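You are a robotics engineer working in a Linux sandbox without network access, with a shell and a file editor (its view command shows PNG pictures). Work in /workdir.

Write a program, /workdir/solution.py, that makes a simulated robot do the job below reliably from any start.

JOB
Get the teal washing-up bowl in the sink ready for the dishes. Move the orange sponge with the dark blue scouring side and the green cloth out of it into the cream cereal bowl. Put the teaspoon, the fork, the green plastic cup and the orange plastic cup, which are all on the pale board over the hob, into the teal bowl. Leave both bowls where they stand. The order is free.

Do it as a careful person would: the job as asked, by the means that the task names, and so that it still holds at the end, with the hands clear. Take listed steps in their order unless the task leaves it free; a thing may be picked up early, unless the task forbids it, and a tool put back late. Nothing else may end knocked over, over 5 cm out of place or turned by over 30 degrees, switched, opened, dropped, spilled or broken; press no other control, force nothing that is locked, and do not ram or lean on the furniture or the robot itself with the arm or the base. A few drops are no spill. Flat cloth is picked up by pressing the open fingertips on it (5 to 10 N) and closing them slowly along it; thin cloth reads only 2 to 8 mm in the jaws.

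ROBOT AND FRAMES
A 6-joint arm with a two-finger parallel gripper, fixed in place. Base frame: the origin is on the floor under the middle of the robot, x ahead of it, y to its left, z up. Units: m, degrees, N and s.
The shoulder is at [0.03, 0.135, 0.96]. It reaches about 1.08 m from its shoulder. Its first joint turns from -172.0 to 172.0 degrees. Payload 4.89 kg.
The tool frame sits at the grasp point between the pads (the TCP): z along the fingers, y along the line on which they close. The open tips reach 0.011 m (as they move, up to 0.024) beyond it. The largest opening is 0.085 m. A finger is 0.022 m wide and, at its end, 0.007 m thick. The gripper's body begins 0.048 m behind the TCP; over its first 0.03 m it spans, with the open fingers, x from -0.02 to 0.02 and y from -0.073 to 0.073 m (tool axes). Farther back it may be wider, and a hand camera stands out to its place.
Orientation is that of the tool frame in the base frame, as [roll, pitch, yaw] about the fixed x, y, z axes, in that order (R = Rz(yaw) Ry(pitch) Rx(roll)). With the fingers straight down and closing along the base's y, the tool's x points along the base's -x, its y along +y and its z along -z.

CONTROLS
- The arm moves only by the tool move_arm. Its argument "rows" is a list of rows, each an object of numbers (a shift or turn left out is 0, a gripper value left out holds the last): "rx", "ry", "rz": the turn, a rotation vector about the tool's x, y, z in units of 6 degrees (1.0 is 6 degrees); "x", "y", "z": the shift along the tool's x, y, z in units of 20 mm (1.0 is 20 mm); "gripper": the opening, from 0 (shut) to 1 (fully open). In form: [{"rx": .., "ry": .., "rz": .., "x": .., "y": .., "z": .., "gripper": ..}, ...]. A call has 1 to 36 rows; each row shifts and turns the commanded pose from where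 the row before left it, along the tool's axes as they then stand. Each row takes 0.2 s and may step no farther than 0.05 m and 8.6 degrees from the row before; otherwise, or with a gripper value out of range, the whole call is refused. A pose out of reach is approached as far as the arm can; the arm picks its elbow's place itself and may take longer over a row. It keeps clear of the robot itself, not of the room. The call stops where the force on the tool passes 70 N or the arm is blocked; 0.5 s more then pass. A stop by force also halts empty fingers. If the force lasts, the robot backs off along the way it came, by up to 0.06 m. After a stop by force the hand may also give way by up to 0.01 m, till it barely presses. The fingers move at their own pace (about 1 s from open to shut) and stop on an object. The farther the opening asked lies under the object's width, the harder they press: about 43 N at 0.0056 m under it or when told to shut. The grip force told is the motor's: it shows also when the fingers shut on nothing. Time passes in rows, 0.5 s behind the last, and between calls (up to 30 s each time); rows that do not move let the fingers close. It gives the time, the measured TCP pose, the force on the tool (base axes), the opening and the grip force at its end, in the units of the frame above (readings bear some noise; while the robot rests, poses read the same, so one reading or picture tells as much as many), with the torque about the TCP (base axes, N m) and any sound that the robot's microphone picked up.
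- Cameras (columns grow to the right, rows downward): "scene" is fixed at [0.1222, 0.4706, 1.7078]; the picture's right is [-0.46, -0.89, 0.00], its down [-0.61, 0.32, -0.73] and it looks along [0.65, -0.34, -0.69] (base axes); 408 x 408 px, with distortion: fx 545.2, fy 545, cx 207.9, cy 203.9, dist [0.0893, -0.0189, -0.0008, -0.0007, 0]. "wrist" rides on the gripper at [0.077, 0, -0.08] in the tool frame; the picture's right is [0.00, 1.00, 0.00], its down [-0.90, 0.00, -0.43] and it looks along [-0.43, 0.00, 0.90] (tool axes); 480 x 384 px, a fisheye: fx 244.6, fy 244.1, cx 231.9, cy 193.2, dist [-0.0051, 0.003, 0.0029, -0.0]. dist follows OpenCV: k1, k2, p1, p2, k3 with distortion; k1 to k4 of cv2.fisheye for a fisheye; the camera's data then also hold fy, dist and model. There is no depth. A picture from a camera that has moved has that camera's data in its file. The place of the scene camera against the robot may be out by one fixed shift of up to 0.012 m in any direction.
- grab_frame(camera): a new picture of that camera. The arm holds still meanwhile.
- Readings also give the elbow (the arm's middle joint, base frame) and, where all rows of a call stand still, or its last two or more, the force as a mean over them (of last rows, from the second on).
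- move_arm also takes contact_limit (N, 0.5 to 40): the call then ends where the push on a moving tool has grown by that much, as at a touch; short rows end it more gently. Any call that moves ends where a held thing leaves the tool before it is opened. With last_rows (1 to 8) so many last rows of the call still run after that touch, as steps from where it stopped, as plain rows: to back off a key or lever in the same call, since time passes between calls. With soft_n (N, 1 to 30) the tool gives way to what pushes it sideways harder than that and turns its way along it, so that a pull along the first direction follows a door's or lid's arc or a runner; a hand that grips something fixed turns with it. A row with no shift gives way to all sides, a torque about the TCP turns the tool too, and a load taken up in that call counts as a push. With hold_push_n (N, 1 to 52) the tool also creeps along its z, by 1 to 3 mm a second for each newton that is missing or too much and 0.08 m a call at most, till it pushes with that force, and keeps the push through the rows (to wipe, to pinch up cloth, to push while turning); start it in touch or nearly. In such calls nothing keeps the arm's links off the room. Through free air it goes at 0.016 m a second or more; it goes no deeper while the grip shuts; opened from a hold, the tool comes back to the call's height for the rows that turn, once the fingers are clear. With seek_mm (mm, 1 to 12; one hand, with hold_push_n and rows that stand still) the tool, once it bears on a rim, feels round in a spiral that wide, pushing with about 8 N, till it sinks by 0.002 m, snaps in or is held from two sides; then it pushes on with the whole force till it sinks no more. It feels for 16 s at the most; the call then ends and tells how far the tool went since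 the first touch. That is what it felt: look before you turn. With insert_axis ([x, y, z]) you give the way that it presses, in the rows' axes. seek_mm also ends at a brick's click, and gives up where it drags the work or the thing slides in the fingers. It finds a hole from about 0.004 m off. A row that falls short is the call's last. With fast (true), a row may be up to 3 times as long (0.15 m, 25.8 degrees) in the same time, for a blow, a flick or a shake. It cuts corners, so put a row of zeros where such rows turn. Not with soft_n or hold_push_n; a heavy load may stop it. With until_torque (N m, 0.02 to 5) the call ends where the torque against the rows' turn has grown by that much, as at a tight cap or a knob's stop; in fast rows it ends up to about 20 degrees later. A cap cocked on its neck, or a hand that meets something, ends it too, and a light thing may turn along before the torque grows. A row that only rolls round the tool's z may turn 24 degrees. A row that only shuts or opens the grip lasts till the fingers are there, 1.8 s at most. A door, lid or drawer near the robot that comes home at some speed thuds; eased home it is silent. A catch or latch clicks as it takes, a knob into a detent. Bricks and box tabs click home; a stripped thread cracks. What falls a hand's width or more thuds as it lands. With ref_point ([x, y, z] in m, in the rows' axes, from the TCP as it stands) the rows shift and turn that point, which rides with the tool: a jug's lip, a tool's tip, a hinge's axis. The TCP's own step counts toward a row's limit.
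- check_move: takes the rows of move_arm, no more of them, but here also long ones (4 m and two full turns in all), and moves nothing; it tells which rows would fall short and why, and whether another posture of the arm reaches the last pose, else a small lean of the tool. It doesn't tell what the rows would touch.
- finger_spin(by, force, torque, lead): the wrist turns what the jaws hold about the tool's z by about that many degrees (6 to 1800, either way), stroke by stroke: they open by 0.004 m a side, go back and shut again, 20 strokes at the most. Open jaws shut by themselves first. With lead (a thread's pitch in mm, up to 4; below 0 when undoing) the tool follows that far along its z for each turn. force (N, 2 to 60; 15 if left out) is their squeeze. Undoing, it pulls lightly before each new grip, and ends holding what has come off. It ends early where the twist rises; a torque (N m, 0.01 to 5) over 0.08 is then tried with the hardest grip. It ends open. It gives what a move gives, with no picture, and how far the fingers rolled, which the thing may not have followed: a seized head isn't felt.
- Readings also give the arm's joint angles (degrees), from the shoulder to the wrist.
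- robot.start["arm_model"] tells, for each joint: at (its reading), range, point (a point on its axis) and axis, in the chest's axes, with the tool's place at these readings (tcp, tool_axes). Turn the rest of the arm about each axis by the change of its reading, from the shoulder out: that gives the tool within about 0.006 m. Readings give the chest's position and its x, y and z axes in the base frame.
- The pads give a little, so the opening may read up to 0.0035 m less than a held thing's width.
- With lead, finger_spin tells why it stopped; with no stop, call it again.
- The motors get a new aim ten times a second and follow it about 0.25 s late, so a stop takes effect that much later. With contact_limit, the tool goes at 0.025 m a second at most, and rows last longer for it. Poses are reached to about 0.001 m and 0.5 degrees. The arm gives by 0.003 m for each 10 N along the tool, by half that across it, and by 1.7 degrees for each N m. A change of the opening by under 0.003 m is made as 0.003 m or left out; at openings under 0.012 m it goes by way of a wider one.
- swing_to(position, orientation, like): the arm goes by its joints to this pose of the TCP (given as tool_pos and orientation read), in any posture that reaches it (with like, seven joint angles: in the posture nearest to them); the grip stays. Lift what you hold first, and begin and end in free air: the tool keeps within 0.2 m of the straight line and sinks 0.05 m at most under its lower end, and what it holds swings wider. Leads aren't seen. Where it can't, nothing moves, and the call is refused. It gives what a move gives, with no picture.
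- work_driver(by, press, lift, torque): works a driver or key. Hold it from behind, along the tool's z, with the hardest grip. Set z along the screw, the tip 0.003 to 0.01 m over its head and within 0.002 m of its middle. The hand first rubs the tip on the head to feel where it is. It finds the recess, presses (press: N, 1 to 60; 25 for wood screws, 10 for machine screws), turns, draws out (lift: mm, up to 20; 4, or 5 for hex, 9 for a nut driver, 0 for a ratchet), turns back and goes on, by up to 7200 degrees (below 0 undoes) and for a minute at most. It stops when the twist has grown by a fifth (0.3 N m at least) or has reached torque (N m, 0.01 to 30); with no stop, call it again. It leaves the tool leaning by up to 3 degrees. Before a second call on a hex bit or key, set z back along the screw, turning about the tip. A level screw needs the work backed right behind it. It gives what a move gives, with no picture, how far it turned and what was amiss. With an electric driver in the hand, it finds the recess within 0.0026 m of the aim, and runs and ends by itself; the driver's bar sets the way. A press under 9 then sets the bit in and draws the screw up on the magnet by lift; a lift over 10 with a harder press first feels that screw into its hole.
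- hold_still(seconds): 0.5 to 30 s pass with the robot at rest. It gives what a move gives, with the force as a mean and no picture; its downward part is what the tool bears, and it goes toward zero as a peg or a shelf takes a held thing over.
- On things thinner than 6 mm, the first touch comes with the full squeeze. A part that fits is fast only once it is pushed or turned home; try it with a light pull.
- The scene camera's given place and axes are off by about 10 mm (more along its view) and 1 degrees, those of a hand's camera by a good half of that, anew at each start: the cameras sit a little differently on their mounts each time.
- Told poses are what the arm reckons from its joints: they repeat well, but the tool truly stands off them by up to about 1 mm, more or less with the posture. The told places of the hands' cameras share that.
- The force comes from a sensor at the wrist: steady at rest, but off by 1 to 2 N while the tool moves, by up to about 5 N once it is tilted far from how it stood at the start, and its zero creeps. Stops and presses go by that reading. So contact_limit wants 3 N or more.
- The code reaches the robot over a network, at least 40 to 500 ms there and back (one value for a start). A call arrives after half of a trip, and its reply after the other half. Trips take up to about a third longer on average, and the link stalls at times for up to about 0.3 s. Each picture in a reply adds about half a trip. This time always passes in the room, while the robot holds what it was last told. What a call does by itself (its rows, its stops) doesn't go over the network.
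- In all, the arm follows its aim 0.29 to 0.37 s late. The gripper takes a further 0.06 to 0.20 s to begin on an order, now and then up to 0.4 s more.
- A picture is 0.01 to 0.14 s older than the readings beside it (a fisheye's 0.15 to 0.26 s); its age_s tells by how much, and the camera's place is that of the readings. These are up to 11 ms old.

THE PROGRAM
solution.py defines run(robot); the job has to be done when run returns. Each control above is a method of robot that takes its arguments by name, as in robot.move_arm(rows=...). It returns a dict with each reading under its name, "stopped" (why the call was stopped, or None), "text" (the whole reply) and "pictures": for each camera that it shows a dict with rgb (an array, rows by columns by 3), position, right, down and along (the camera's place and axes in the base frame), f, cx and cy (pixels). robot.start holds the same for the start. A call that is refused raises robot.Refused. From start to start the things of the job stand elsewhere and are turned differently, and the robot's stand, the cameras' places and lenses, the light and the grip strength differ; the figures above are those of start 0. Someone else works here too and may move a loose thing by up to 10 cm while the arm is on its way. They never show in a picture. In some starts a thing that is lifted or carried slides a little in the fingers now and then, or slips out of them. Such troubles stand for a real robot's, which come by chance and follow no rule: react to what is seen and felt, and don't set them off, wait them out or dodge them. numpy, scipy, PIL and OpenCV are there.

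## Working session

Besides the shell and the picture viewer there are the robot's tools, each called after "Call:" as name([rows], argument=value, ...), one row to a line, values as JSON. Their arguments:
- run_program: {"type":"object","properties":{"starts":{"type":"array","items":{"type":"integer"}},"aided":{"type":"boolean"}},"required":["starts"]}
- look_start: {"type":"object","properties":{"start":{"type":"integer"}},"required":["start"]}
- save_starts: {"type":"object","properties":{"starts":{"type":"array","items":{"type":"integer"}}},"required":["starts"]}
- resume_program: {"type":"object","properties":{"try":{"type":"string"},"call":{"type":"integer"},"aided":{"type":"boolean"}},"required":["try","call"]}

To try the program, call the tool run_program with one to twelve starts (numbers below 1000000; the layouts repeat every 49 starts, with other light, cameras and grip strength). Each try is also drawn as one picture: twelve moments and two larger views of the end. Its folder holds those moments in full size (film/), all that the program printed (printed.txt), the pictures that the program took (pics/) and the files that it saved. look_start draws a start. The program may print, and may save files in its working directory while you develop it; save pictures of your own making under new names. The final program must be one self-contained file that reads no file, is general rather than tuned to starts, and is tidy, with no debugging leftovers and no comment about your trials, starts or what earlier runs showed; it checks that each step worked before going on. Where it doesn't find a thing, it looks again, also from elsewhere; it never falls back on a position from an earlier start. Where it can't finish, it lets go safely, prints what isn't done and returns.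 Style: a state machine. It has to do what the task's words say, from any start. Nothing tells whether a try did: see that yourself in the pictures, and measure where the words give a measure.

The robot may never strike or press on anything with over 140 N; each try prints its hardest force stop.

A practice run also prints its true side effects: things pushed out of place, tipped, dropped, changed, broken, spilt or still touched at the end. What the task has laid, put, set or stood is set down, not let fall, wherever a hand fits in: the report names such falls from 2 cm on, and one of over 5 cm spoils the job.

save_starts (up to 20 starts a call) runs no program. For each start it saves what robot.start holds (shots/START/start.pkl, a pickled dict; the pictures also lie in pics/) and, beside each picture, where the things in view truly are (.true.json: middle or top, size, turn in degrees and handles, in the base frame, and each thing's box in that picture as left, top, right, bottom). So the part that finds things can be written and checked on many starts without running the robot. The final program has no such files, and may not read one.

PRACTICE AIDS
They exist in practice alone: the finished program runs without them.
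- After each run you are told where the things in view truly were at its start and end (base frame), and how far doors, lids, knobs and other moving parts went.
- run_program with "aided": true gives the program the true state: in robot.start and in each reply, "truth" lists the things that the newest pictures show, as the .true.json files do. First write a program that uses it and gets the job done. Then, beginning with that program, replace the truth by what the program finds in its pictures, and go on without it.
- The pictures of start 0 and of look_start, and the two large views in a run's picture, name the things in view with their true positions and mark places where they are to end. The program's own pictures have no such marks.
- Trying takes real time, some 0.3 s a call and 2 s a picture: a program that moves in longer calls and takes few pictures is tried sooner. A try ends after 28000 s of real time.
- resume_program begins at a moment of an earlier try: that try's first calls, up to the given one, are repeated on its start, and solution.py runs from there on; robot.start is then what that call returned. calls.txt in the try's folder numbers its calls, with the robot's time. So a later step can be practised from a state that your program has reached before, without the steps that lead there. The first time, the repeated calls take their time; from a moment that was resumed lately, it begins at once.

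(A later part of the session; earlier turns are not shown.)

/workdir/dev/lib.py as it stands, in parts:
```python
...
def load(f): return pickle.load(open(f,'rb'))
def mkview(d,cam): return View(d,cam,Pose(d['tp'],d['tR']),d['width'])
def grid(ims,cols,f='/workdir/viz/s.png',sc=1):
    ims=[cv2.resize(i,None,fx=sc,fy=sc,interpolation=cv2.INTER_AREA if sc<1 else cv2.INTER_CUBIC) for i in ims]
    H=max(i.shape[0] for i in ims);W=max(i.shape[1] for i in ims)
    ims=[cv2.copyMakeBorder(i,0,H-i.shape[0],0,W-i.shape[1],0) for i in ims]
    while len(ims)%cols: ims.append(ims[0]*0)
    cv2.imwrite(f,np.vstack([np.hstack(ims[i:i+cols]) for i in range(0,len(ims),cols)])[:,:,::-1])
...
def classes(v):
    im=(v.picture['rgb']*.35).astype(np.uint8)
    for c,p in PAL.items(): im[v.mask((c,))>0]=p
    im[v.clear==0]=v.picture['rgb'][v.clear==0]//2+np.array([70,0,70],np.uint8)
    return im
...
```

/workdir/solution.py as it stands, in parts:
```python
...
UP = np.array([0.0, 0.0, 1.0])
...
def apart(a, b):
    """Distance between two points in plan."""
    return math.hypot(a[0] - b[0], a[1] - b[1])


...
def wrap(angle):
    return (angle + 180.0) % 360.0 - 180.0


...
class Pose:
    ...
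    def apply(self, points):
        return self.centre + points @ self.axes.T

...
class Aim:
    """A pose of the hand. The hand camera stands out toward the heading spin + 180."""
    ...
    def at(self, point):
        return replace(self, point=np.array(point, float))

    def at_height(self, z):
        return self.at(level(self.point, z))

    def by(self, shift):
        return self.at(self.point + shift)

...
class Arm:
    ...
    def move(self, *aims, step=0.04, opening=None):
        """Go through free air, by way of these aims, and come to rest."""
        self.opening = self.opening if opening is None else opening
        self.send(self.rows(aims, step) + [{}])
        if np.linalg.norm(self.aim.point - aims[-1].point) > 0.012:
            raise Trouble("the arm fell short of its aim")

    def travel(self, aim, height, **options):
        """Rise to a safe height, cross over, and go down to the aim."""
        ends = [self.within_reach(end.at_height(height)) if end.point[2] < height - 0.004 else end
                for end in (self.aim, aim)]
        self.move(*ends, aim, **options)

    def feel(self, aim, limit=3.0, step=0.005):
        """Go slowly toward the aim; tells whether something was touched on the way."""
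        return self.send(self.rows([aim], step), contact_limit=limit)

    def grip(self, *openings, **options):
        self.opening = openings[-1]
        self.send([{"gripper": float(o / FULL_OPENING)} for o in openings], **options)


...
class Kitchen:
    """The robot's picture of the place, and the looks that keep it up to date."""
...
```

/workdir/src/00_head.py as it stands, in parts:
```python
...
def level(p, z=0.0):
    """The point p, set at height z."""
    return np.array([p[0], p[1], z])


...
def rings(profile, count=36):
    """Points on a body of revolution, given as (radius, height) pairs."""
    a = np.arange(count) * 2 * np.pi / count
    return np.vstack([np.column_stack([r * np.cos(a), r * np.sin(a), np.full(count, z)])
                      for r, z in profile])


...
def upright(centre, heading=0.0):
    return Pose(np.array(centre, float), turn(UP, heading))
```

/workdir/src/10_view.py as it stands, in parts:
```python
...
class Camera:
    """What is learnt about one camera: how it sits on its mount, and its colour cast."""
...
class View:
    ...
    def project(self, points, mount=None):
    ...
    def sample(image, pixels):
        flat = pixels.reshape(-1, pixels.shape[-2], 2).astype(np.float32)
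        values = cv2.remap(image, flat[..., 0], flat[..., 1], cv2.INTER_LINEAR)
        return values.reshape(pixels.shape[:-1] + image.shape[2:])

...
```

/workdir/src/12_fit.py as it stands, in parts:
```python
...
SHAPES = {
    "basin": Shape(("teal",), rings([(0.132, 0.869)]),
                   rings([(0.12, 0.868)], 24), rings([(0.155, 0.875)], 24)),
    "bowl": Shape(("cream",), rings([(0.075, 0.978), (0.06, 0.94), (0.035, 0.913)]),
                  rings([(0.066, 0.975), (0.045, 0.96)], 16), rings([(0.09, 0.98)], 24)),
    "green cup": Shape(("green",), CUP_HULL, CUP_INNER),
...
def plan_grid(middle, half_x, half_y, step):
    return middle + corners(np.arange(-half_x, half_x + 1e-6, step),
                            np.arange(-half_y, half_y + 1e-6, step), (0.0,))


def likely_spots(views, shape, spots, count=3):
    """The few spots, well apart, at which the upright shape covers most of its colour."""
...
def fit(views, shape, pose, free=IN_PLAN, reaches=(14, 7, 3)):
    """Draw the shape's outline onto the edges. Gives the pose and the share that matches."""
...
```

Call:
run_program(starts=[1,2,3,5,7,8,10,12], aided=true)

```text
start 1: the program ran to its end; ended at 340 s after 157 calls; force stops 0; side effects: none; picture: runs/017_start1/film.png
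truly, at the start (base frame, m): scouring sponge middle [0.895, -0.229, 0.819]; cereal bowl middle [0.74, 0.18, 0.946], turned -90.0 degrees; microfibre cloth middle [0.874, -0.138, 0.792], its own corners [[0.818, -0.074, 0.842], [0.789, -0.21, 0.805], [0.925, -0.146, 0.812], [0.947, -0.11, 0.824]], 41% lying open; teaspoon middle [0.711, 0.33, 0.919], turned 9.0 degrees; washing-up bowl middle [0.866, -0.161, 0.824], turned -87.0 degrees; fork middle [0.722, 0.408, 0.923], turned -165.0 degrees; plastic cup middle [0.866, 0.163, 0.962], turned 96.0 degrees; plastic cup middle [0.876, 0.383, 0.962], turned -174.0 degrees
truly, at the end (base frame, m): scouring sponge middle [0.74, 0.175, 0.988]; cereal bowl middle [0.74, 0.18, 0.946], turned -90.0 degrees; microfibre cloth middle [0.739, 0.185, 0.948], its own corners [[0.731, 0.182, 0.924], [0.712, 0.15, 0.932], [0.786, 0.185, 0.944], [0.768, 0.165, 0.925]], 19% lying open; teaspoon middle [0.867, -0.163, 0.781], turned -80.0 degrees; washing-up bowl middle [0.867, -0.165, 0.824], turned -87.0 degrees; fork middle [0.867, -0.163, 0.817], turned 101.0 degrees; plastic cup middle [0.819, -0.173, 0.824], turned 91.0 degrees; plastic cup middle [0.916, -0.157, 0.824], turned 150.0 degrees
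truly, parts that move: flame guard turns from 0 (shut) to 94 (open) degrees: 94 at the start, 94 to 94 on the way, 94 at the end; rear ring knob turns from 0 (shut) to 150 (open) degrees: 0 at the start, 0 to 0 on the way, 0 at the end; front ring knob turns from 0 (shut) to 150 (open) degrees: 0 at the start, 0 to 0 on the way, 0 at the end; folding leaf turns from 0 (shut) to 165 (open) degrees: -0 at the start, -0 to -0 on the way, -0 at the end; large ring knob turns from 0 (shut) to 150 (open) degrees: 0 at the start, 0 to 0 on the way, 0 at the end; sink plug's pull ring turns from 0 (shut) to 180 (open) degrees: -0 at the start, -0 to -0 on the way, -0 at the end; worktop lid turns from 0 (shut) to 97 (open) degrees: 97 at the start, 97 to 97 on the way, 97 at the end; tap spout turns from 0 (shut) to 90 (open) degrees: 0 at the start, 0 to 0 on the way, 0 at the end
PLACE: stopped in row 5: the held thing left the tool; the commanded p
FIND: the sponge is not in sight
FIND: the sponge is not in sight
FIND: the sponge is not in sight
GRASP: the green cup is no longer where it was
Not done: sponge

start 2: the program ran to its end; ended at 305 s after 145 calls; force stops 0; side effects: none; picture: runs/017_start2/film.png
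truly, at the start (base frame, m): scouring sponge middle [0.845, -0.179, 0.819]; cereal bowl middle [0.671, 0.24, 0.946], turned 37.0 degrees; microfibre cloth middle [0.824, -0.088, 0.792], its own corners [[0.768, -0.024, 0.842], [0.739, -0.16, 0.805], [0.875, -0.096, 0.812], [0.897, -0.06, 0.824]], 41% lying open; teaspoon middle [0.69, 0.38, 0.919], turned 0.0 degrees; washing-up bowl middle [0.816, -0.111, 0.824], turned -87.0 degrees; fork middle [0.647, 0.462, 0.923], turned -10.0 degrees; plastic cup middle [0.848, 0.172, 0.962], turned -170.0 degrees; plastic cup middle [0.859, 0.339, 0.962], turned -172.0 degrees
truly, at the end (base frame, m): scouring sponge middle [0.672, 0.235, 0.983]; cereal bowl middle [0.671, 0.242, 0.946], turned 37.0 degrees; microfibre cloth middle [0.668, 0.245, 0.948], its own corners [[0.656, 0.253, 0.925], [0.653, 0.215, 0.924], [0.706, 0.255, 0.934], [0.686, 0.236, 0.922]], 20% lying open; teaspoon middle [0.811, -0.106, 0.781], turned -83.0 degrees; washing-up bowl middle [0.815, -0.106, 0.824], turned -87.0 degrees; fork middle [0.815, -0.101, 0.812], turned -79.0 degrees; plastic cup middle [0.767, -0.113, 0.824], turned -173.0 degrees; plastic cup middle [0.863, -0.096, 0.824], turned 157.0 degrees
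truly, parts that move: flame guard turns from 0 (shut) to 94 (open) degrees: 94 at the start, 94 to 94 on the way, 94 at the end; front ring knob turns from 0 (shut) to 150 (open) degrees: 0 at the start, 0 to 0 on the way, 0 at the end; rear ring knob turns from 0 (shut) to 150 (open) degrees: 0 at the start, 0 to 0 on the way, 0 at the end; folding leaf turns from 0 (shut) to 165 (open) degrees: -0 at the start, -0 to -0 on the way, -0 at the end; large ring knob turns from 0 (shut) to 150 (open) degrees: 0 at the start, 0 to 0 on the way, 0 at the end; sink plug's pull ring turns from 0 (shut) to 180 (open) degrees: -0 at the start, -0 to -0 on the way, -0 at the end; worktop lid turns from 0 (shut) to 97 (open) degrees: 97 at the start, 97 to 97 on the way, 97 at the end; tap spout turns from 0 (shut) to 90 (open) degrees: 0 at the start, 0 to 0 on the way, 0 at the end
PLACE: stopped in row 5: the held thing left the tool; the commanded p
FIND: the sponge is not in sight
FIND: the sponge is not in sight
FIND: the sponge is not in sight
Not done: sponge

start 3: the program ran to its end; ended at 369 s after 164 calls; force stops 0; side effects: none; picture: runs/017_start3/film.png
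truly, at the start (base frame, m): scouring sponge middle [0.895, -0.179, 0.819]; cereal bowl middle [0.717, 0.221, 0.946], turned 169.0 degrees; microfibre cloth middle [0.874, -0.088, 0.792], its own corners [[0.818, -0.024, 0.842], [0.789, -0.16, 0.805], [0.925, -0.096, 0.812], [0.947, -0.06, 0.824]], 41% lying open; teaspoon middle [0.86, 0.343, 0.919], turned -175.0 degrees; washing-up bowl middle [0.866, -0.11, 0.824], turned -87.0 degrees; fork middle [0.725, 0.434, 0.923], turned 2.0 degrees; plastic cup middle [0.929, 0.21, 0.962], turned 94.0 degrees; plastic cup middle [0.903, 0.428, 0.962], turned -53.0 degrees
truly, at the end (base frame, m): scouring sponge middle [0.72, 0.209, 0.98]; cereal bowl middle [0.719, 0.223, 0.946], turned 171.0 degrees; microfibre cloth middle [0.727, 0.235, 0.952], its own corners [[0.692, 0.214, 0.923], [0.703, 0.163, 0.964], [0.716, 0.264, 0.988], [0.748, 0.228, 0.923]], 22% lying open; teaspoon middle [0.862, -0.105, 0.781], turned -80.0 degrees; washing-up bowl middle [0.865, -0.106, 0.824], turned -87.0 degrees; fork middle [0.864, -0.101, 0.812], turned -78.0 degrees; plastic cup middle [0.818, -0.115, 0.824], turned 75.0 degrees; plastic cup middle [0.913, -0.097, 0.824], turned -87.0 degrees
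truly, parts that move: flame guard turns from 0 (shut) to 94 (open) degrees: 94 at the start, 94 to 94 on the way, 94 at the end; rear ring knob turns from 0 (shut) to 150 (open) degrees: 0 at the start, 0 to 0 on the way, 0 at the end; front ring knob turns from 0 (shut) to 150 (open) degrees: 0 at the start, 0 to 0 on the way, 0 at the end; folding leaf turns from 0 (shut) to 165 (open) degrees: -0 at the start, -0 to -0 on the way, -0 at the end; large ring knob turns from 0 (shut) to 150 (open) degrees: 0 at the start, 0 to 0 on the way, 0 at the end; tap spout turns from 0 (shut) to 90 (open) degrees: 0 at the start, 0 to 0 on the way, 0 at the end; sink plug's pull ring turns from 0 (shut) to 180 (open) degrees: -0 at the start, -0 to -0 on the way, -0 at the end; worktop lid turns from 0 (shut) to 97 (open) degrees: 97 at the start, 97 to 97 on the way, 97 at the end
PLACE: stopped in row 6: the held thing left the tool; the commanded p
FIND: the sponge is not in sight
FIND: the sponge is not in sight
FIND: the sponge is not in sight
GRASP: stopped in row 7: the held thing left the tool; the commanded p
Not done: sponge

start 5: the program ran to its end; ended at 385 s after 147 calls; force stops 0; side effects: none; picture: runs/017_start5/film.png
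truly, at the start (base frame, m): scouring sponge middle [0.895, -0.229, 0.819]; cereal bowl middle [0.74, 0.18, 0.946], turned -90.0 degrees; microfibre cloth middle [0.874, -0.138, 0.792], its own corners [[0.818, -0.074, 0.842], [0.789, -0.21, 0.805], [0.925, -0.146, 0.812], [0.947, -0.11, 0.824]], 41% lying open; teaspoon middle [0.676, 0.301, 0.919], turned 166.0 degrees; washing-up bowl middle [0.866, -0.161, 0.824], turned -87.0 degrees; fork middle [0.72, 0.403, 0.923], turned 179.0 degrees; plastic cup middle [0.894, 0.19, 0.962], turned -50.0 degrees; plastic cup middle [0.887, 0.355, 0.962], turned 58.0 degrees
truly, at the end (base frame, m): scouring sponge middle [0.73, 0.18, 0.979]; cereal bowl middle [0.741, 0.183, 0.946], turned -90.0 degrees; microfibre cloth middle [0.749, 0.187, 0.948], its own corners [[0.729, 0.153, 0.923], [0.731, 0.116, 0.982], [0.782, 0.143, 0.962], [0.768, 0.168, 0.924]], 22% lying open; teaspoon middle [0.865, -0.158, 0.781], turned 99.0 degrees; washing-up bowl middle [0.866, -0.161, 0.824], turned -87.0 degrees; fork middle [0.866, -0.158, 0.816], turned 101.0 degrees; plastic cup middle [0.819, -0.169, 0.824], turned -58.0 degrees; plastic cup middle [0.916, -0.148, 0.824], turned 24.0 degrees; hob cover board middle [0.787, 0.279, 0.906], turned -93.0 degrees
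truly, parts that move: flame guard turns from 0 (shut) to 94 (open) degrees: 94 at the start, 94 to 94 on the way, 94 at the end; rear ring knob turns from 0 (shut) to 150 (open) degrees: 0 at the start, 0 to 0 on the way, 0 at the end; front ring knob turns from 0 (shut) to 150 (open) degrees: 0 at the start, 0 to 0 on the way, 0 at the end; large ring knob turns from 0 (shut) to 150 (open) degrees: 0 at the start, 0 to 0 on the way, 0 at the end; folding leaf turns from 0 (shut) to 165 (open) degrees: -0 at the start, -0 to -0 on the way, -0 at the end; sink plug's pull ring turns from 0 (shut) to 180 (open) degrees: -0 at the start, -0 to -0 on the way, -0 at the end; worktop lid turns from 0 (shut) to 97 (open) degrees: 97 at the start, 97 to 97 on the way, 97 at the end; tap spout turns from 0 (shut) to 90 (open) degrees: 0 at the start, 0 to 0 on the way, 0 at the end
PLACE: stopped in row 5: the held thing left the tool; the commanded p
FIND: the sponge is not in sight
FIND: the sponge is not in sight
FIND: the sponge is not in sight
Not done: sponge

start 7: the program ran to its end; ended at 304 s after 128 calls; force stops 0; side effects: none; picture: runs/017_start7/film.png
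truly, at the start (base frame, m): scouring sponge middle [0.895, -0.229, 0.819]; cereal bowl middle [0.721, 0.183, 0.946], turned 31.0 degrees; microfibre cloth middle [0.874, -0.138, 0.792], its own corners [[0.818, -0.074, 0.842], [0.789, -0.21, 0.805], [0.925, -0.146, 0.812], [0.947, -0.11, 0.824]], 41% lying open; teaspoon middle [0.763, 0.343, 0.919], turned 175.0 degrees; washing-up bowl middle [0.866, -0.16, 0.824], turned -87.0 degrees; fork middle [0.74, 0.42, 0.923], turned 0.0 degrees; plastic cup middle [0.923, 0.145, 0.962], turned 115.0 degrees; plastic cup middle [0.934, 0.428, 0.962], turned -83.0 degrees
truly, at the end (base frame, m): scouring sponge middle [0.72, 0.172, 0.984]; cereal bowl middle [0.722, 0.185, 0.946], turned 31.0 degrees; microfibre cloth middle [0.726, 0.186, 0.948], its own corners [[0.689, 0.185, 0.923], [0.723, 0.122, 0.963], [0.754, 0.181, 0.923], [0.718, 0.193, 0.922]], 19% lying open; teaspoon middle [0.864, -0.155, 0.781], turned -80.0 degrees; washing-up bowl middle [0.864, -0.156, 0.824], turned -87.0 degrees; fork middle [0.865, -0.151, 0.813], turned -79.0 degrees; plastic cup middle [0.818, -0.164, 0.824], turned 117.0 degrees; plastic cup middle [0.912, -0.146, 0.824], turned -120.0 degrees; hob cover board middle [0.787, 0.279, 0.906], turned -93.0 degrees
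truly, parts that move: flame guard turns from 0 (shut) to 94 (open) degrees: 94 at the start, 94 to 94 on the way, 94 at the end; rear ring knob turns from 0 (shut) to 150 (open) degrees: 0 at the start, 0 to 0 on the way, 0 at the end; large ring knob turns from 0 (shut) to 150 (open) degrees: 0 at the start, 0 to 0 on the way, 0 at the end; folding leaf turns from 0 (shut) to 165 (open) degrees: -0 at the start, -0 to -0 on the way, -0 at the end; sink plug's pull ring turns from 0 (shut) to 180 (open) degrees: -0 at the start, -0 to -0 on the way, -0 at the end; worktop lid turns from 0 (shut) to 97 (open) degrees: 97 at the start, 97 to 97 on the way, 97 at the end; tap spout turns from 0 (shut) to 90 (open) degrees: 0 at the start, 0 to 0 on the way, 0 at the end; hot tap turns from 0 (shut) to 120 (open) degrees: 0 at the start, 0 to 0 on the way, 0 at the end
The job is done.

start 8: the program ran to its end; ended at 308 s after 147 calls; force stops 0; side effects: none; picture: runs/017_start8/film.png
truly, at the start (base frame, m): scouring sponge middle [0.845, -0.229, 0.819]; cereal bowl middle [0.67, 0.189, 0.946], turned -16.0 degrees; microfibre cloth middle [0.824, -0.138, 0.792], its own corners [[0.768, -0.074, 0.842], [0.739, -0.21, 0.805], [0.875, -0.146, 0.812], [0.897, -0.11, 0.824]], 41% lying open; teaspoon middle [0.717, 0.326, 0.919], turned 14.0 degrees; washing-up bowl middle [0.816, -0.161, 0.824], turned -87.0 degrees; fork middle [0.664, 0.396, 0.923], turned -175.0 degrees; plastic cup middle [0.855, 0.146, 0.962], turned -141.0 degrees; plastic cup middle [0.861, 0.422, 0.962], turned -71.0 degrees
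truly, at the end (base frame, m): scouring sponge middle [0.667, 0.176, 0.984]; cereal bowl middle [0.67, 0.189, 0.946], turned -15.0 degrees; microfibre cloth middle [0.673, 0.188, 0.948], its own corners [[0.644, 0.198, 0.923], [0.65, 0.135, 0.95], [0.708, 0.18, 0.93], [0.674, 0.199, 0.922]], 20% lying open; teaspoon middle [0.817, -0.166, 0.781], turned -81.0 degrees; washing-up bowl middle [0.817, -0.167, 0.824], turned -88.0 degrees; fork middle [0.816, -0.168, 0.818], turned -80.0 degrees; plastic cup middle [0.771, -0.174, 0.824], turned -146.0 degrees; plastic cup middle [0.865, -0.157, 0.824], turned -108.0 degrees; hob cover board middle [0.737, 0.279, 0.906], turned -93.0 degrees
truly, parts that move: flame guard turns from 0 (shut) to 94 (open) degrees: 94 at the start, 94 to 94 on the way, 94 at the end; rear ring knob turns from 0 (shut) to 150 (open) degrees: 0 at the start, 0 to 0 on the way, 0 at the end; front ring knob turns from 0 (shut) to 150 (open) degrees: 0 at the start, 0 to 0 on the way, 0 at the end; large ring knob turns from 0 (shut) to 150 (open) degrees: 0 at the start, 0 to 0 on the way, 0 at the end; folding leaf turns from 0 (shut) to 165 (open) degrees: -0 at the start, -0 to -0 on the way, -0 at the end; sink plug's pull ring turns from 0 (shut) to 180 (open) degrees: -0 at the start, -0 to -0 on the way, -0 at the end; worktop lid turns from 0 (shut) to 97 (open) degrees: 97 at the start, 97 to 97 on the way, 97 at the end; tap spout turns from 0 (shut) to 90 (open) degrees: 0 at the start, 0 to 0 on the way, 0 at the end
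PLACE: stopped in row 5: the held thing left the tool; the commanded p
FIND: the sponge is not in sight
FIND: the sponge is not in sight
FIND: the sponge is not in sight
Not done: sponge

start 10: the program ran to its end; ended at 349 s after 163 calls; force stops 0; side effects: none; picture: runs/017_start10/film.png
truly, at the start (base frame, m): scouring sponge middle [0.845, -0.229, 0.819]; cereal bowl middle [0.709, 0.16, 0.946], turned 11.0 degrees; microfibre cloth middle [0.824, -0.138, 0.792], its own corners [[0.768, -0.074, 0.842], [0.739, -0.21, 0.805], [0.875, -0.146, 0.812], [0.897, -0.11, 0.824]], 41% lying open; teaspoon middle [0.787, 0.359, 0.919], turned -90.0 degrees; washing-up bowl middle [0.816, -0.16, 0.824], turned -87.0 degrees; fork middle [0.642, 0.388, 0.923], turned -6.0 degrees; plastic cup middle [0.86, 0.18, 0.962], turned -90.0 degrees; plastic cup middle [0.859, 0.393, 0.962], turned -1.0 degrees; hob cover board middle [0.737, 0.279, 0.906], turned -93.0 degrees
truly, at the end (base frame, m): scouring sponge middle [0.712, 0.149, 0.984]; cereal bowl middle [0.711, 0.163, 0.946], turned 12.0 degrees; microfibre cloth middle [0.719, 0.17, 0.949], its own corners [[0.689, 0.119, 0.94], [0.72, 0.098, 0.981], [0.735, 0.124, 0.958], [0.738, 0.137, 0.929]], 22% lying open; teaspoon middle [0.812, -0.156, 0.781], turned -84.0 degrees; washing-up bowl middle [0.814, -0.156, 0.824], turned -88.0 degrees; fork middle [0.814, -0.153, 0.816], turned -79.0 degrees; plastic cup middle [0.767, -0.163, 0.824], turned -96.0 degrees; plastic cup middle [0.863, -0.148, 0.824], turned -29.0 degrees
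truly, parts that move: flame guard turns from 0 (shut) to 94 (open) degrees: 94 at the start, 94 to 94 on the way, 94 at the end; front ring knob turns from 0 (shut) to 150 (open) degrees: 0 at the start, 0 to 0 on the way, 0 at the end; folding leaf turns from 0 (shut) to 165 (open) degrees: -0 at the start, -0 to -0 on the way, -0 at the end; sink plug's pull ring turns from 0 (shut) to 180 (open) degrees: -0 at the start, -0 to -0 on the way, -0 at the end; worktop lid turns from 0 (shut) to 97 (open) degrees: 97 at the start, 97 to 97 on the way, 97 at the end; tap spout turns from 0 (shut) to 90 (open) degrees: 0 at the start, 0 to 0 on the way, 0 at the end; hot tap turns from 0 (shut) to 120 (open) degrees: 0 at the start, 0 to 0 on the way, 0 at the end; cold tap turns from 0 (shut) to 120 (open) degrees: 0 at the start, 0 to 0 on the way, 0 at the end
PLACE: stopped in row 6: the held thing left the tool; the commanded p
FIND: the sponge is not in sight
FIND: the sponge is not in sight
FIND: the sponge is not in sight
GRASP: the teaspoon is not in the hand (opening 0.0000)
Not done: sponge

start 12: the program ran to its end; ended at 355 s after 146 calls; force stops 0; side effects: none; picture: runs/017_start12/film.png
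truly, at the start (base frame, m): scouring sponge middle [0.895, -0.229, 0.819]; cereal bowl middle [0.741, 0.193, 0.946], turned 78.0 degrees; microfibre cloth middle [0.874, -0.138, 0.792], its own corners [[0.818, -0.074, 0.842], [0.789, -0.21, 0.805], [0.925, -0.146, 0.812], [0.947, -0.11, 0.824]], 41% lying open; teaspoon middle [0.722, 0.335, 0.919], turned -9.0 degrees; washing-up bowl middle [0.866, -0.16, 0.824], turned -87.0 degrees; fork middle [0.74, 0.42, 0.923], turned 0.0 degrees; plastic cup middle [0.925, 0.127, 0.962], turned 141.0 degrees; plastic cup middle [0.92, 0.403, 0.962], turned -122.0 degrees
truly, at the end (base frame, m): scouring sponge middle [0.727, 0.176, 0.99]; cereal bowl middle [0.741, 0.193, 0.946], turned 78.0 degrees; microfibre cloth middle [0.743, 0.196, 0.95], its own corners [[0.733, 0.199, 0.923], [0.715, 0.139, 0.954], [0.775, 0.196, 0.926], [0.765, 0.191, 0.923]], 20% lying open; teaspoon middle [0.863, -0.159, 0.781], turned 100.0 degrees; washing-up bowl middle [0.865, -0.158, 0.824], turned -87.0 degrees; fork middle [0.865, -0.159, 0.817], turned -80.0 degrees; plastic cup middle [0.818, -0.165, 0.824], turned 139.0 degrees; plastic cup middle [0.911, -0.148, 0.824], turned -157.0 degrees
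truly, parts that move: flame guard turns from 0 (shut) to 94 (open) degrees: 94 at the start, 94 to 94 on the way, 94 at the end; rear ring knob turns from 0 (shut) to 150 (open) degrees: 0 at the start, 0 to 0 on the way, 0 at the end; front ring knob turns from 0 (shut) to 150 (open) degrees: 0 at the start, 0 to 0 on the way, 0 at the end; large ring knob turns from 0 (shut) to 150 (open) degrees: 0 at the start, 0 to 0 on the way, 0 at the end; folding leaf turns from 0 (shut) to 165 (open) degrees: -0 at the start, -0 to -0 on the way, -0 at the end; sink plug's pull ring turns from 0 (shut) to 180 (open) degrees: -0 at the start, -0 to -0 on the way, -0 at the end; worktop lid turns from 0 (shut) to 97 (open) degrees: 97 at the start, 97 to 97 on the way, 97 at the end; tap spout turns from 0 (shut) to 90 (open) degrees: 0 at the start, 0 to 0 on the way, 0 at the end
PLACE: stopped in row 7: the held thing left the tool; the commanded p
FIND: the sponge is not in sight
FIND: the sponge is not in sight
FIND: the sponge is not in sight
Not done: sponge
```

```bash
cd /workdir; cat > dev/lg.sh <<'E'
#!/bin/bash
# lg.sh run pattern before after
grep -B${3:-6} -A${4:-4} -E "$2" /workdir/runs/$1/log.txt | sed 's/move_arm //; s/np.float64//g; s/array//g; s/stopped in row/@/; s/the force on the tool.*/TOUCH/; s/the held thing left.*/LEFT/; s/ {} / /; s/contact_limit/cl/' | cut -c1-190
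E
chmod +x dev/lg.sh; dev/lg.sh 017_start1 '# PLACE' 7 3;  dev/lg.sh 017_start1 '# GRASP' 5 12; dev/lg.sh 017_start3 '# GRASP' 4 2; dev/lg.sh 017_start10 '# GRASP' 14 3
```

```text
53 12 {'cl': 4} t 125.7 [0.741, 0.1532, 0.9964] F [0.2, -1.8, 1.5] w 0.0144 9.4 @ 12: TOUCH
54 5 t 127.5 [0.7411, 0.1621, 1.0046] F [0.1, -0.7, -1.3] w 0.0364 0.3  
55 6 t 129.6 [0.7416, 0.1256, 1.0377] F [0.1, 0.1, -1.1] w 0.0364 0.1  
56 21 t 134.6 [0.7409, 0.1794, 1.06] F [0.5, -0.2, 0.3] w 0.0331 0.0  
57 2 t 135.8 [0.7417, 0.18, 1.0352] F [0.8, 0.0, 0.6] w 0.0331 0.1  
58 16 {'cl': 25} t 140.0 [0.7428, 0.1792, 0.9848] F [0.0, -2.2, 14.8] w 0.0356 3.4 @ 16: TOUCH
59 6 t 141.8 [0.7412, 0.1808, 1.0677] F [0.5, 0.0, -0.2] w 0.0331 0.2 @ 5: LEFT
# PLACE: @ 5: LEFT
60 picture 15 wrist | sponge [0.74, 0.175, 0.988]   |  cloth [0.739, 0.185, 0.948]  
61 picture 16 scene
62 2 t 143.7 [0.7414, 0.1809, 1.0803] F [0.6, 0.1, 0.1] w 0.0331 0.1  
115 picture 34 wrist | aspoon [0.867, -0.163, 0.781] -80.0 0 | p bowl [0.867, -0.165, 0.824] -87.0 0 | fork [0.867, -0.163, 0.817] 101.0 7
# fork in basin [ 0.    -0.     0.814] 0.5049653
# Moving the green cup.
116 16 t 260.5 [0.8544, 0.3676, 1.0645] F [-0.8, 0.0, 0.1] w 0.0851 0.0  
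117 picture 35 wrist
# GRASP: the green cup is no longer where it was
118 picture 36 wrist
119 picture 37 scene
120 2 t 262.9 [0.8543, 0.3676, 1.0804] F [-1.0, 0.4, -0.9] w 0.0851 0.0  
# Moving the green cup.
121 10 t 265.7 [0.7501, 0.1359, 1.1394] F [-0.6, 1.0, -0.5] w 0.0851 0.2  
122 picture 38 wrist
123 8 t 268.6 [0.7746, 0.3188, 1.1398] F [-0.7, 0.2, -0.2] w 0.0851 0.0  
124 picture 39 wrist
125 7 t 271.1 [0.6354, 0.2872, 1.141] F [-0.5, 0.9, -0.5] w 0.0851 0.1  
126 picture 40 wrist
127 10 t 274.6 [0.8541, 0.3682, 1.0643] F [-1.2, -0.1, -0.7] w 0.0851 0.0  
128 picture 41 wrist
104 7 {'cl': 3.0} t 236.2 [0.7398, 0.432, 0.9356] F [0.2, -0.1, 0.9] w 0.0296 0.3 @ 7: TOUCH
105 2 t 237.5 [0.7401, 0.4321, 0.9378] F [0.1, -0.1, -0.3] w 0.0296 0.1  
106 1 t 239.1 [0.74, 0.4321, 0.9381] F [-0.1, -0.3, 0.5] w 0.0071 28.0  
107 7 t 241.2 [0.7407, 0.4326, 1.0143] F [0.0, -0.3, -0.6] w 0.0 23.3 @ 7: LEFT
# GRASP: @ 7: LEFT
108 picture 33 wrist | fork [0.7, 0.434, 0.923] -1.0 0
109 picture 34 scene
81 picture 27 wrist
82 picture 28 scene
83 3 t 168.3 [0.7857, -0.1699, 1.0795] F [-0.4, 0.0, -0.5] w 0.0852 0.0  
# Moving the teaspoon.
84 20 t 173.3 [0.7691, 0.3238, 1.0411] F [-1.3, 0.7, 2.6] w 0.0852 0.1  
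85 picture 29 wrist
# teaspoon [0.7871 0.3571 0.919 ] -89.00000000018301 0.5682108
# gap 0.02076733860042569 Aim(point=([0.78724789, 0.34909921, 0.935     ]), spin=-89.00000000018301, lean=24, toward=26.166081788779977)
86 5 t 177.5 [0.7619, 0.3359, 0.9992] F [-0.9, 0.9, 2.0] w 0.0299 0.0  
87 3 t 178.9 [0.7781, 0.3447, 0.9576] F [-1.0, 0.1, 1.7] w 0.0299 0.0  
88 7 {'cl': 3.0} t 180.8 [0.784, 0.3481, 0.9427] F [-1.9, 0.8, 2.5] w 0.0299 0.0 @ 6: TOUCH
89 2 t 182.0 [0.784, 0.3478, 0.9447] F [-1.6, 0.6, 1.6] w 0.0299 0.2  
90 1 t 183.8 [0.784, 0.3478, 0.9447] F [-1.6, 0.4, 1.5] w 0.0 24.2  
91 7 t 186.1 [0.7581, 0.3341, 1.008] F [-0.6, 0.9, 1.2] w 0.0 24.8  
# GRASP: the teaspoon is not in the hand (opening 0.0000)
92 picture 30 wrist | aspoon [0.75, 0.346, 0.919] -99.0 13
93 picture 31 scene
94 3 t 188.1 [0.7575, 0.3342, 1.0802] F [-1.0, 0.4, 0.8] w 0.0 24.8  
```

```bash
cd /workdir; cat > dev/t8.py <<'E'
exec(open('/workdir/dev/lib.py').read())
ims=[]
for k in (9,15):
  for s in (1,2,3,5,7,8,10,12):
    d=load(f'runs/017_start{s}/f{k:02d}_wrist.pkl'); cam=Camera(); cam.mount=d['mount']; v=mkview(d,cam)
    b=[t for t in d['truth'] if t['name']=='cereal bowl'][0]['centre']; u=v.project(level(b,.98)).astype(int)
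    im=cv2.copyMakeBorder(d['rgb'],200,200,200,200,0); h=100 if k==9 or s==7 else 125
    ims.append(cv2.resize(im[u[1]+200-h:u[1]+200+h,u[0]+200-h:u[0]+200+h],(200,200)))
for k in (35,41): ims.append(cv2.resize(load(f'runs/017_start1/f{k:02d}_wrist.pkl')['rgb'],(200,160)))
grid(ims,8)
d=load('runs/017_start1/f35_wrist.pkl'); cam=Camera(); cam.mount=d['mount']; cam.gain=d['gain']; v=mkview(d,cam)
print(fit([v],SHAPES['green cup'],upright([.876,.383,.962])), likely_spots([v],SHAPES['green cup'],plan_grid(np.array([.876,.383,.962]),.12,.12,.01)))
a=cv2.imread('viz/s.png'); a[400:600,400:650]=cv2.resize(classes(v),(250,200))[:,:,::-1]; cv2.imwrite('viz/s.png',a)
hsv=cv2.cvtColor(v.rgb,cv2.COLOR_RGB2HSV); print(v.sample(hsv,v.project(np.array([.876,.383,1.01])+rings([(.03,0),(.015,0)],6))).round(2))
E
python3 dev/t8.py
```

```text
(Pose(centre=array([0.8743457 , 0.38130896, 0.962     ]), axes=array([[1., 0., 0.],
       [0., 1., 0.],
       [0., 0., 1.]])), np.float64(1.0)) [array([0.886, 0.393, 0.962]), array([0.866, 0.353, 0.962]), array([0.836, 0.383, 0.962])]
[[1.2476e+02 5.6000e-01 2.9000e-01]
 [1.2746e+02 5.6000e-01 3.1000e-01]
 [1.2564e+02 6.3000e-01 1.8000e-01]
 [1.2479e+02 6.1000e-01 1.7000e-01]
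 [1.2020e+02 6.2000e-01 1.6000e-01]
 [1.1908e+02 6.1000e-01 1.6000e-01]
 [1.1584e+02 5.3000e-01 5.0000e-02]
 [1.1336e+02 5.3000e-01 3.0000e-02]
 [1.1626e+02 6.8000e-01 4.0000e-02]
 [1.1493e+02 7.6000e-01 4.0000e-02]
 [1.1460e+02 6.7000e-01 3.0000e-02]
 [1.1049e+02 5.7000e-01 5.0000e-02]]
```

View /workdir/viz/s.png

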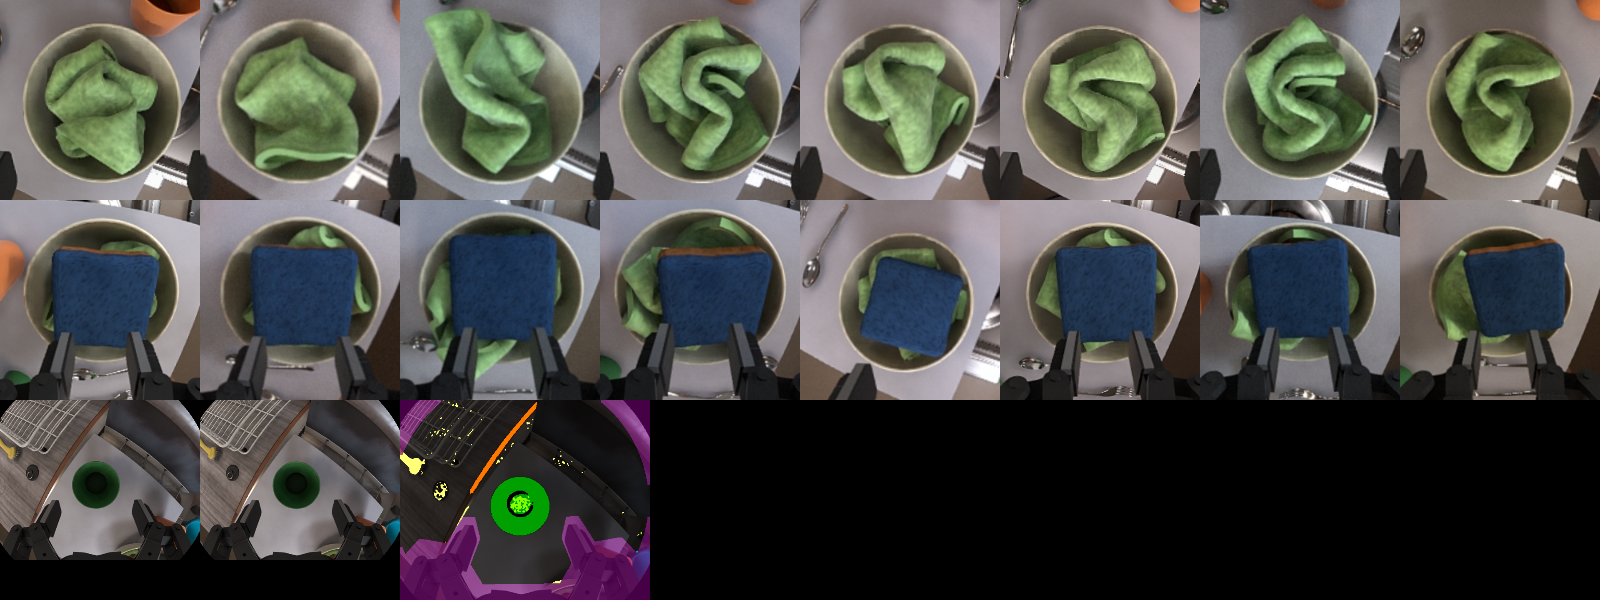

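```bash
cd /workdir; cat > dev/scan.py <<'E'
import sys,glob,re
for f in sorted(glob.glob(f'/workdir/runs/{sys.argv[1]}_start*/log.txt'),key=lambda f:int(f.split('start')[1].split('/')[0])):
    print('==',f.split('/')[-2],end=' '); cur='survey'; first=set()
    for l in open(f):
        if l.startswith('# Moving'): cur=l[13:].strip(' .\n'); print(f'\n  {cur}:',end='')
        elif re.match(r'# [A-Z]{4,}:',l): print(' !!'+l[2:].strip().replace('stopped in row','@').replace('the held thing left the tool; the commanded pose is now the measured one','LEFT')[:60],end='')
        elif ' picture ' in l:
            for m in re.finditer(r'\| +([a-z ]+?) \[([^\]]*)\] *(\S*) *(\d*)',l):
                n=m.group(1)
                if cur=='survey' and (n not in first or 'cup' in n): first.add(n); continue
                print(f" p{l.split()[2]} {n[-4:]}[{m.group(2).replace('0.','.').replace(',','')}]{m.group(4)}",end='')
    print()
E
python3 dev/scan.py 017 | grep -v "not in sight" | cut -c1-260
```

```text
== 017_start1 
  cloth: p8 loth[.672 .129 1.087] p9 loth[.738 .182 .955]
  sponge: p12 onge[.889 -.213 .82] p14 onge[.735 .184 1.082] !!PLACE: @ 5: LEFT p15 onge[.74 .175 .988]
  teaspoon: p30 poon[.834 -.159 1.001]0 p31 poon[.866 -.159 .781]0
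  fork: p33 fork[.834 -.164 1.003]0 p34 poon[.867 -.163 .781]0 p34 bowl[.867 -.165 .824]0 p34 fork[.867 -.163 .817]7
  green cup: !!GRASP: the green cup is no longer where it was
  green cup: p42  cup[.809 -.156 1.025]1 p43  cup[.916 -.157 .824]0
  orange cup: p44  cup[.866 .163 .962]0 p45  cup[.807 -.155 1.028]1 p46  cup[.819 -.173 .824]0 p46  cup[.916 -.157 .824]0
== 017_start2 
  cloth: p8 loth[.607 .186 1.086] p9 loth[.668 .243 .956]
  sponge: p12 onge[.84 -.166 .82] p14 onge[.667 .245 1.082] !!PLACE: @ 5: LEFT p15 onge[.672 .235 .983]
  teaspoon: p30 poon[.783 -.109 1.001]14 p31 poon[.814 -.11 .781]13
  fork: p33 fork[.782 -.101 1.007]0 p34 poon[.811 -.106 .781]2 p34 bowl[.815 -.106 .824]0 p34 fork[.815 -.101 .812]16
  green cup: p36  cup[.756 -.095 1.02]1 p37  cup[.863 -.096 .824]0
  orange cup: p38  cup[.848 .172 .962]0 p40  cup[.767 -.113 .824]0
== 017_start3 
  cloth: p8 loth[.654 .165 1.1] p9 loth[.727 .233 .959]
  sponge: p12 onge[.89 -.166 .82] p14 onge[.711 .225 1.082] !!PLACE: @ 6: LEFT p15 onge[.72 .209 .98]
  teaspoon: p30 poon[.836 -.108 1.0]2 p31 poon[.864 -.11 .781]0
  fork: !!GRASP: @ 7: LEFT p33 fork[.7 .434 .923]0
  fork: p39 fork[.834 -.102 1.004]1 p40 poon[.862 -.105 .781]4 p40 bowl[.865 -.106 .824]0 p40 fork[.864 -.101 .812]16
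  green cup: p42  cup[.806 -.097 1.019]1 p43  cup[.913 -.097 .824]0
  orange cup: p44  cup[.929 .21 .962]0 p45  cup[.806 -.097 1.022]0 p46  cup[.818 -.115 .824]0 p46  cup[.913 -.097 .824]0
== 017_start5 
  cloth: p8 loth[.671 .131 1.092] p9 loth[.751 .185 .956]
  sponge: p12 onge[.889 -.213 .82] p14 onge[.738 .186 1.079] !!PLACE: @ 5: LEFT p15 onge[.73 .18 .979] p15 loth[.749 .187 .948]
  teaspoon: p30 poon[.837 -.157 1.002]4 p31 poon[.865 -.158 .781]5
  fork: p33 fork[.836 -.159 1.005]0 p34 fork[.866 -.158 .816]4
  green cup: p36  cup[.808 -.149 1.019]3 p37  cup[.916 -.148 .824]0
  orange cup: p38  cup[.894 .19 .962]0 p40  cup[.819 -.169 .824]0
== 017_start7 
  cloth: p8 loth[.649 .132 1.094] p9 loth[.725 .183 .956]
  sponge: p12 onge[.889 -.213 .82] p14 onge[.718 .188 1.08] p15 onge[.72 .172 .984]
  teaspoon: p18 poon[.837 -.158 1.0]4 p19 poon[.866 -.16 .781]5
  fork: p21 fork[.835 -.151 1.005]4 p22 poon[.864 -.155 .781]5 p22 bowl[.864 -.155 .824]0 p22 fork[.865 -.151 .813]20
  green cup: p24  cup[.806 -.145 1.022]0 p25  cup[.912 -.146 .824]0
  orange cup: p26  cup[.923 .145 .962]0 p27  cup[.806 -.145 1.026]1 p28  cup[.818 -.164 .824]0 p28  cup[.912 -.146 .824]0
== 017_start8 
  cloth: p8 loth[.602 .136 1.095] p9 loth[.672 .185 .954]
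  sponge: p12 onge[.84 -.216 .82] p14 onge[.666 .195 1.082] !!PLACE: @ 5: LEFT p15 onge[.667 .176 .984]
  teaspoon: p30 poon[.787 -.158 1.001]1 p31 poon[.816 -.16 .781]0
  fork: p33 fork[.786 -.167 1.005]4 p34 poon[.817 -.166 .781]0 p34 bowl[.817 -.167 .824]0 p34 fork[.816 -.168 .818]3
  green cup: p36  cup[.755 -.155 1.023]0 p37  cup[.865 -.157 .824]0
  orange cup: p38  cup[.855 .146 .962]0 p39  cup[.759 -.154 1.021]1 p40  cup[.771 -.174 .824]0 p40  cup[.865 -.157 .824]0
== 017_start10 
  cloth: p8 loth[.642 .121 1.093] p9 loth[.719 .168 .954]
  sponge: p12 onge[.839 -.213 .82] p14 onge[.708 .166 1.08] !!PLACE: @ 6: LEFT p15 onge[.712 .149 .984] p15 loth[.719 .17 .949]
  teaspoon: !!GRASP: the teaspoon is not in the hand (opening 0.0000) p30 poon[.75 .346 .919]13
  teaspoon: p36 poon[.785 -.158 1.003]15 p37 poon[.814 -.16 .781]13
  fork: p39 fork[.782 -.152 1.006]0 p40 poon[.812 -.155 .781]13 p40 bowl[.814 -.156 .824]0 p40 fork[.814 -.153 .816]13
  green cup: p42  cup[.757 -.148 1.028]1 p43  cup[.863 -.148 .824]0
  orange cup: p44  cup[.86 .18 .962]0 p45  cup[.756 -.145 1.021]1 p46  cup[.767 -.163 .824]0 p46  cup[.863 -.148 .824]0
== 017_start12 
  cloth: p8 loth[.676 .145 1.083] p9 loth[.744 .198 .957]
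  sponge: p12 onge[.89 -.216 .82] p14 onge[.738 .199 1.083] !!PLACE: @ 7: LEFT p15 onge[.727 .176 .99]
  teaspoon: p30 poon[.836 -.159 1.001]1 p31 poon[.865 -.162 .781]0
  fork: p33 fork[.836 -.156 1.006]0 p34 poon[.863 -.159 .781]0 p34 fork[.865 -.159 .817]5
  green cup: p36  cup[.802 -.147 1.009]2 p37  cup[.911 -.148 .824]0
  orange cup: p38  cup[.925 .127 .962]0 p39  cup[.806 -.146 1.022]0 p40  cup[.818 -.165 .824]0 p40  cup[.911 -.148 .824]0
```

```bash
cd /workdir; grep -h "# stand" runs/017_start*/log.txt | sed 's/.*lean=//; s/toward=[-0-9.]*) //' | tr '\n' ' '; cat > dev/x1.py <<'E'


def run(robot):
    k=Kitchen(robot); arm=k.arm
    def T(name,i=0):
        t=[x for x in robot.grab_frame(camera='wrist')['truth'] if x['name']==name]
        return min(t,key=lambda x:apart(x['centre'],arm.aim.point))
    arm.move(Aim(np.array([.62,.3,1.15]),0))
    for name,xs in (('fork',(-.06,-.04,-.02,0,.015,.03,.045,.06,.08)),('teaspoon',(-.05,-.03,-.015,0,.015,.03))):
        t=T(name); P=upright(t['centre'],t['yaw']); out=[]
        for x in xs:
            a=Aim(level(P.apply(np.array([x,0,0])),.964),wrap(2*(t['yaw']+90))/2)
            arm.travel(a,.964,opening=0); arm.feel(a.at_height(.93)); out.append((x,round(float(arm.aim.point[2]-.936),4)))
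        print(name,out); arm.move(a.at_height(1.05))
    for off in (-.005,.015,-.005,.015,-.005,.015):
        t=T('fork'); P=upright(t['centre'],t['yaw'])
        a=Aim(level(P.apply(np.array([off,0,0])),.955),wrap(2*t['yaw'])/2)
        arm.travel(a,1.0,opening=.024); arm.feel(a.at_height(.93)); arm.move(arm.aim.by(UP*.002)); arm.grip(0); z=arm.aim.point[2]; w=arm.width
        try:
            b=a.at([.72,.39,1.06]); arm.move(a.at_height(1.02),step=.015); arm.move(b,b.by([-.05,0,0]),b,b.by([-.05,0,0]),b,step=.02); t2=T('fork')
            print(off,w,arm.squeeze,'slide',round(t2['centre'][2]-arm.aim.point[2]-t['centre'][2]+z,4),'tilt',t2['tilt'],t2['foot_top_z'])
            arm.move(b.at_height(.96)); arm.feel(b.at_height(.93)); arm.grip(.024); arm.move(b.at_height(1.0))
        except Trouble as e: print(off,w,'lost at',arm.aim.point,str(e)[:30])
E
cat src/*.py dev/x1.py > solution.py
```

```text
25, [ 0.9145 -0.157   0.8482] 25, [ 0.8184 -0.1733  0.8473] 25, [ 0.8613 -0.1475  0.8469] 25, [ 0.765  -0.1641  0.8517] 25, [ 0.9114 -0.1478  0.8634] 25, [ 0.8157 -0.166   0.8518] 25, [ 0.8628 -0.0958  0.8513] 25, [ 0.7667 -0.1132  0.8525] 25, [ 0.9117 -0.0972  0.8525] 25, [ 0.8159 -0.1149  0.8518] 25, [ 0.9153 -0.1512  0.856 ] 25, [ 0.8187 -0.1684  0.8529] 25, [ 0.9122 -0.1464  0.8514] 25, [ 0.8163 -0.1631  0.8482] 25, [ 0.8641 -0.157   0.8457] 25, [ 0.7691 -0.1746  0.8523] 
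```

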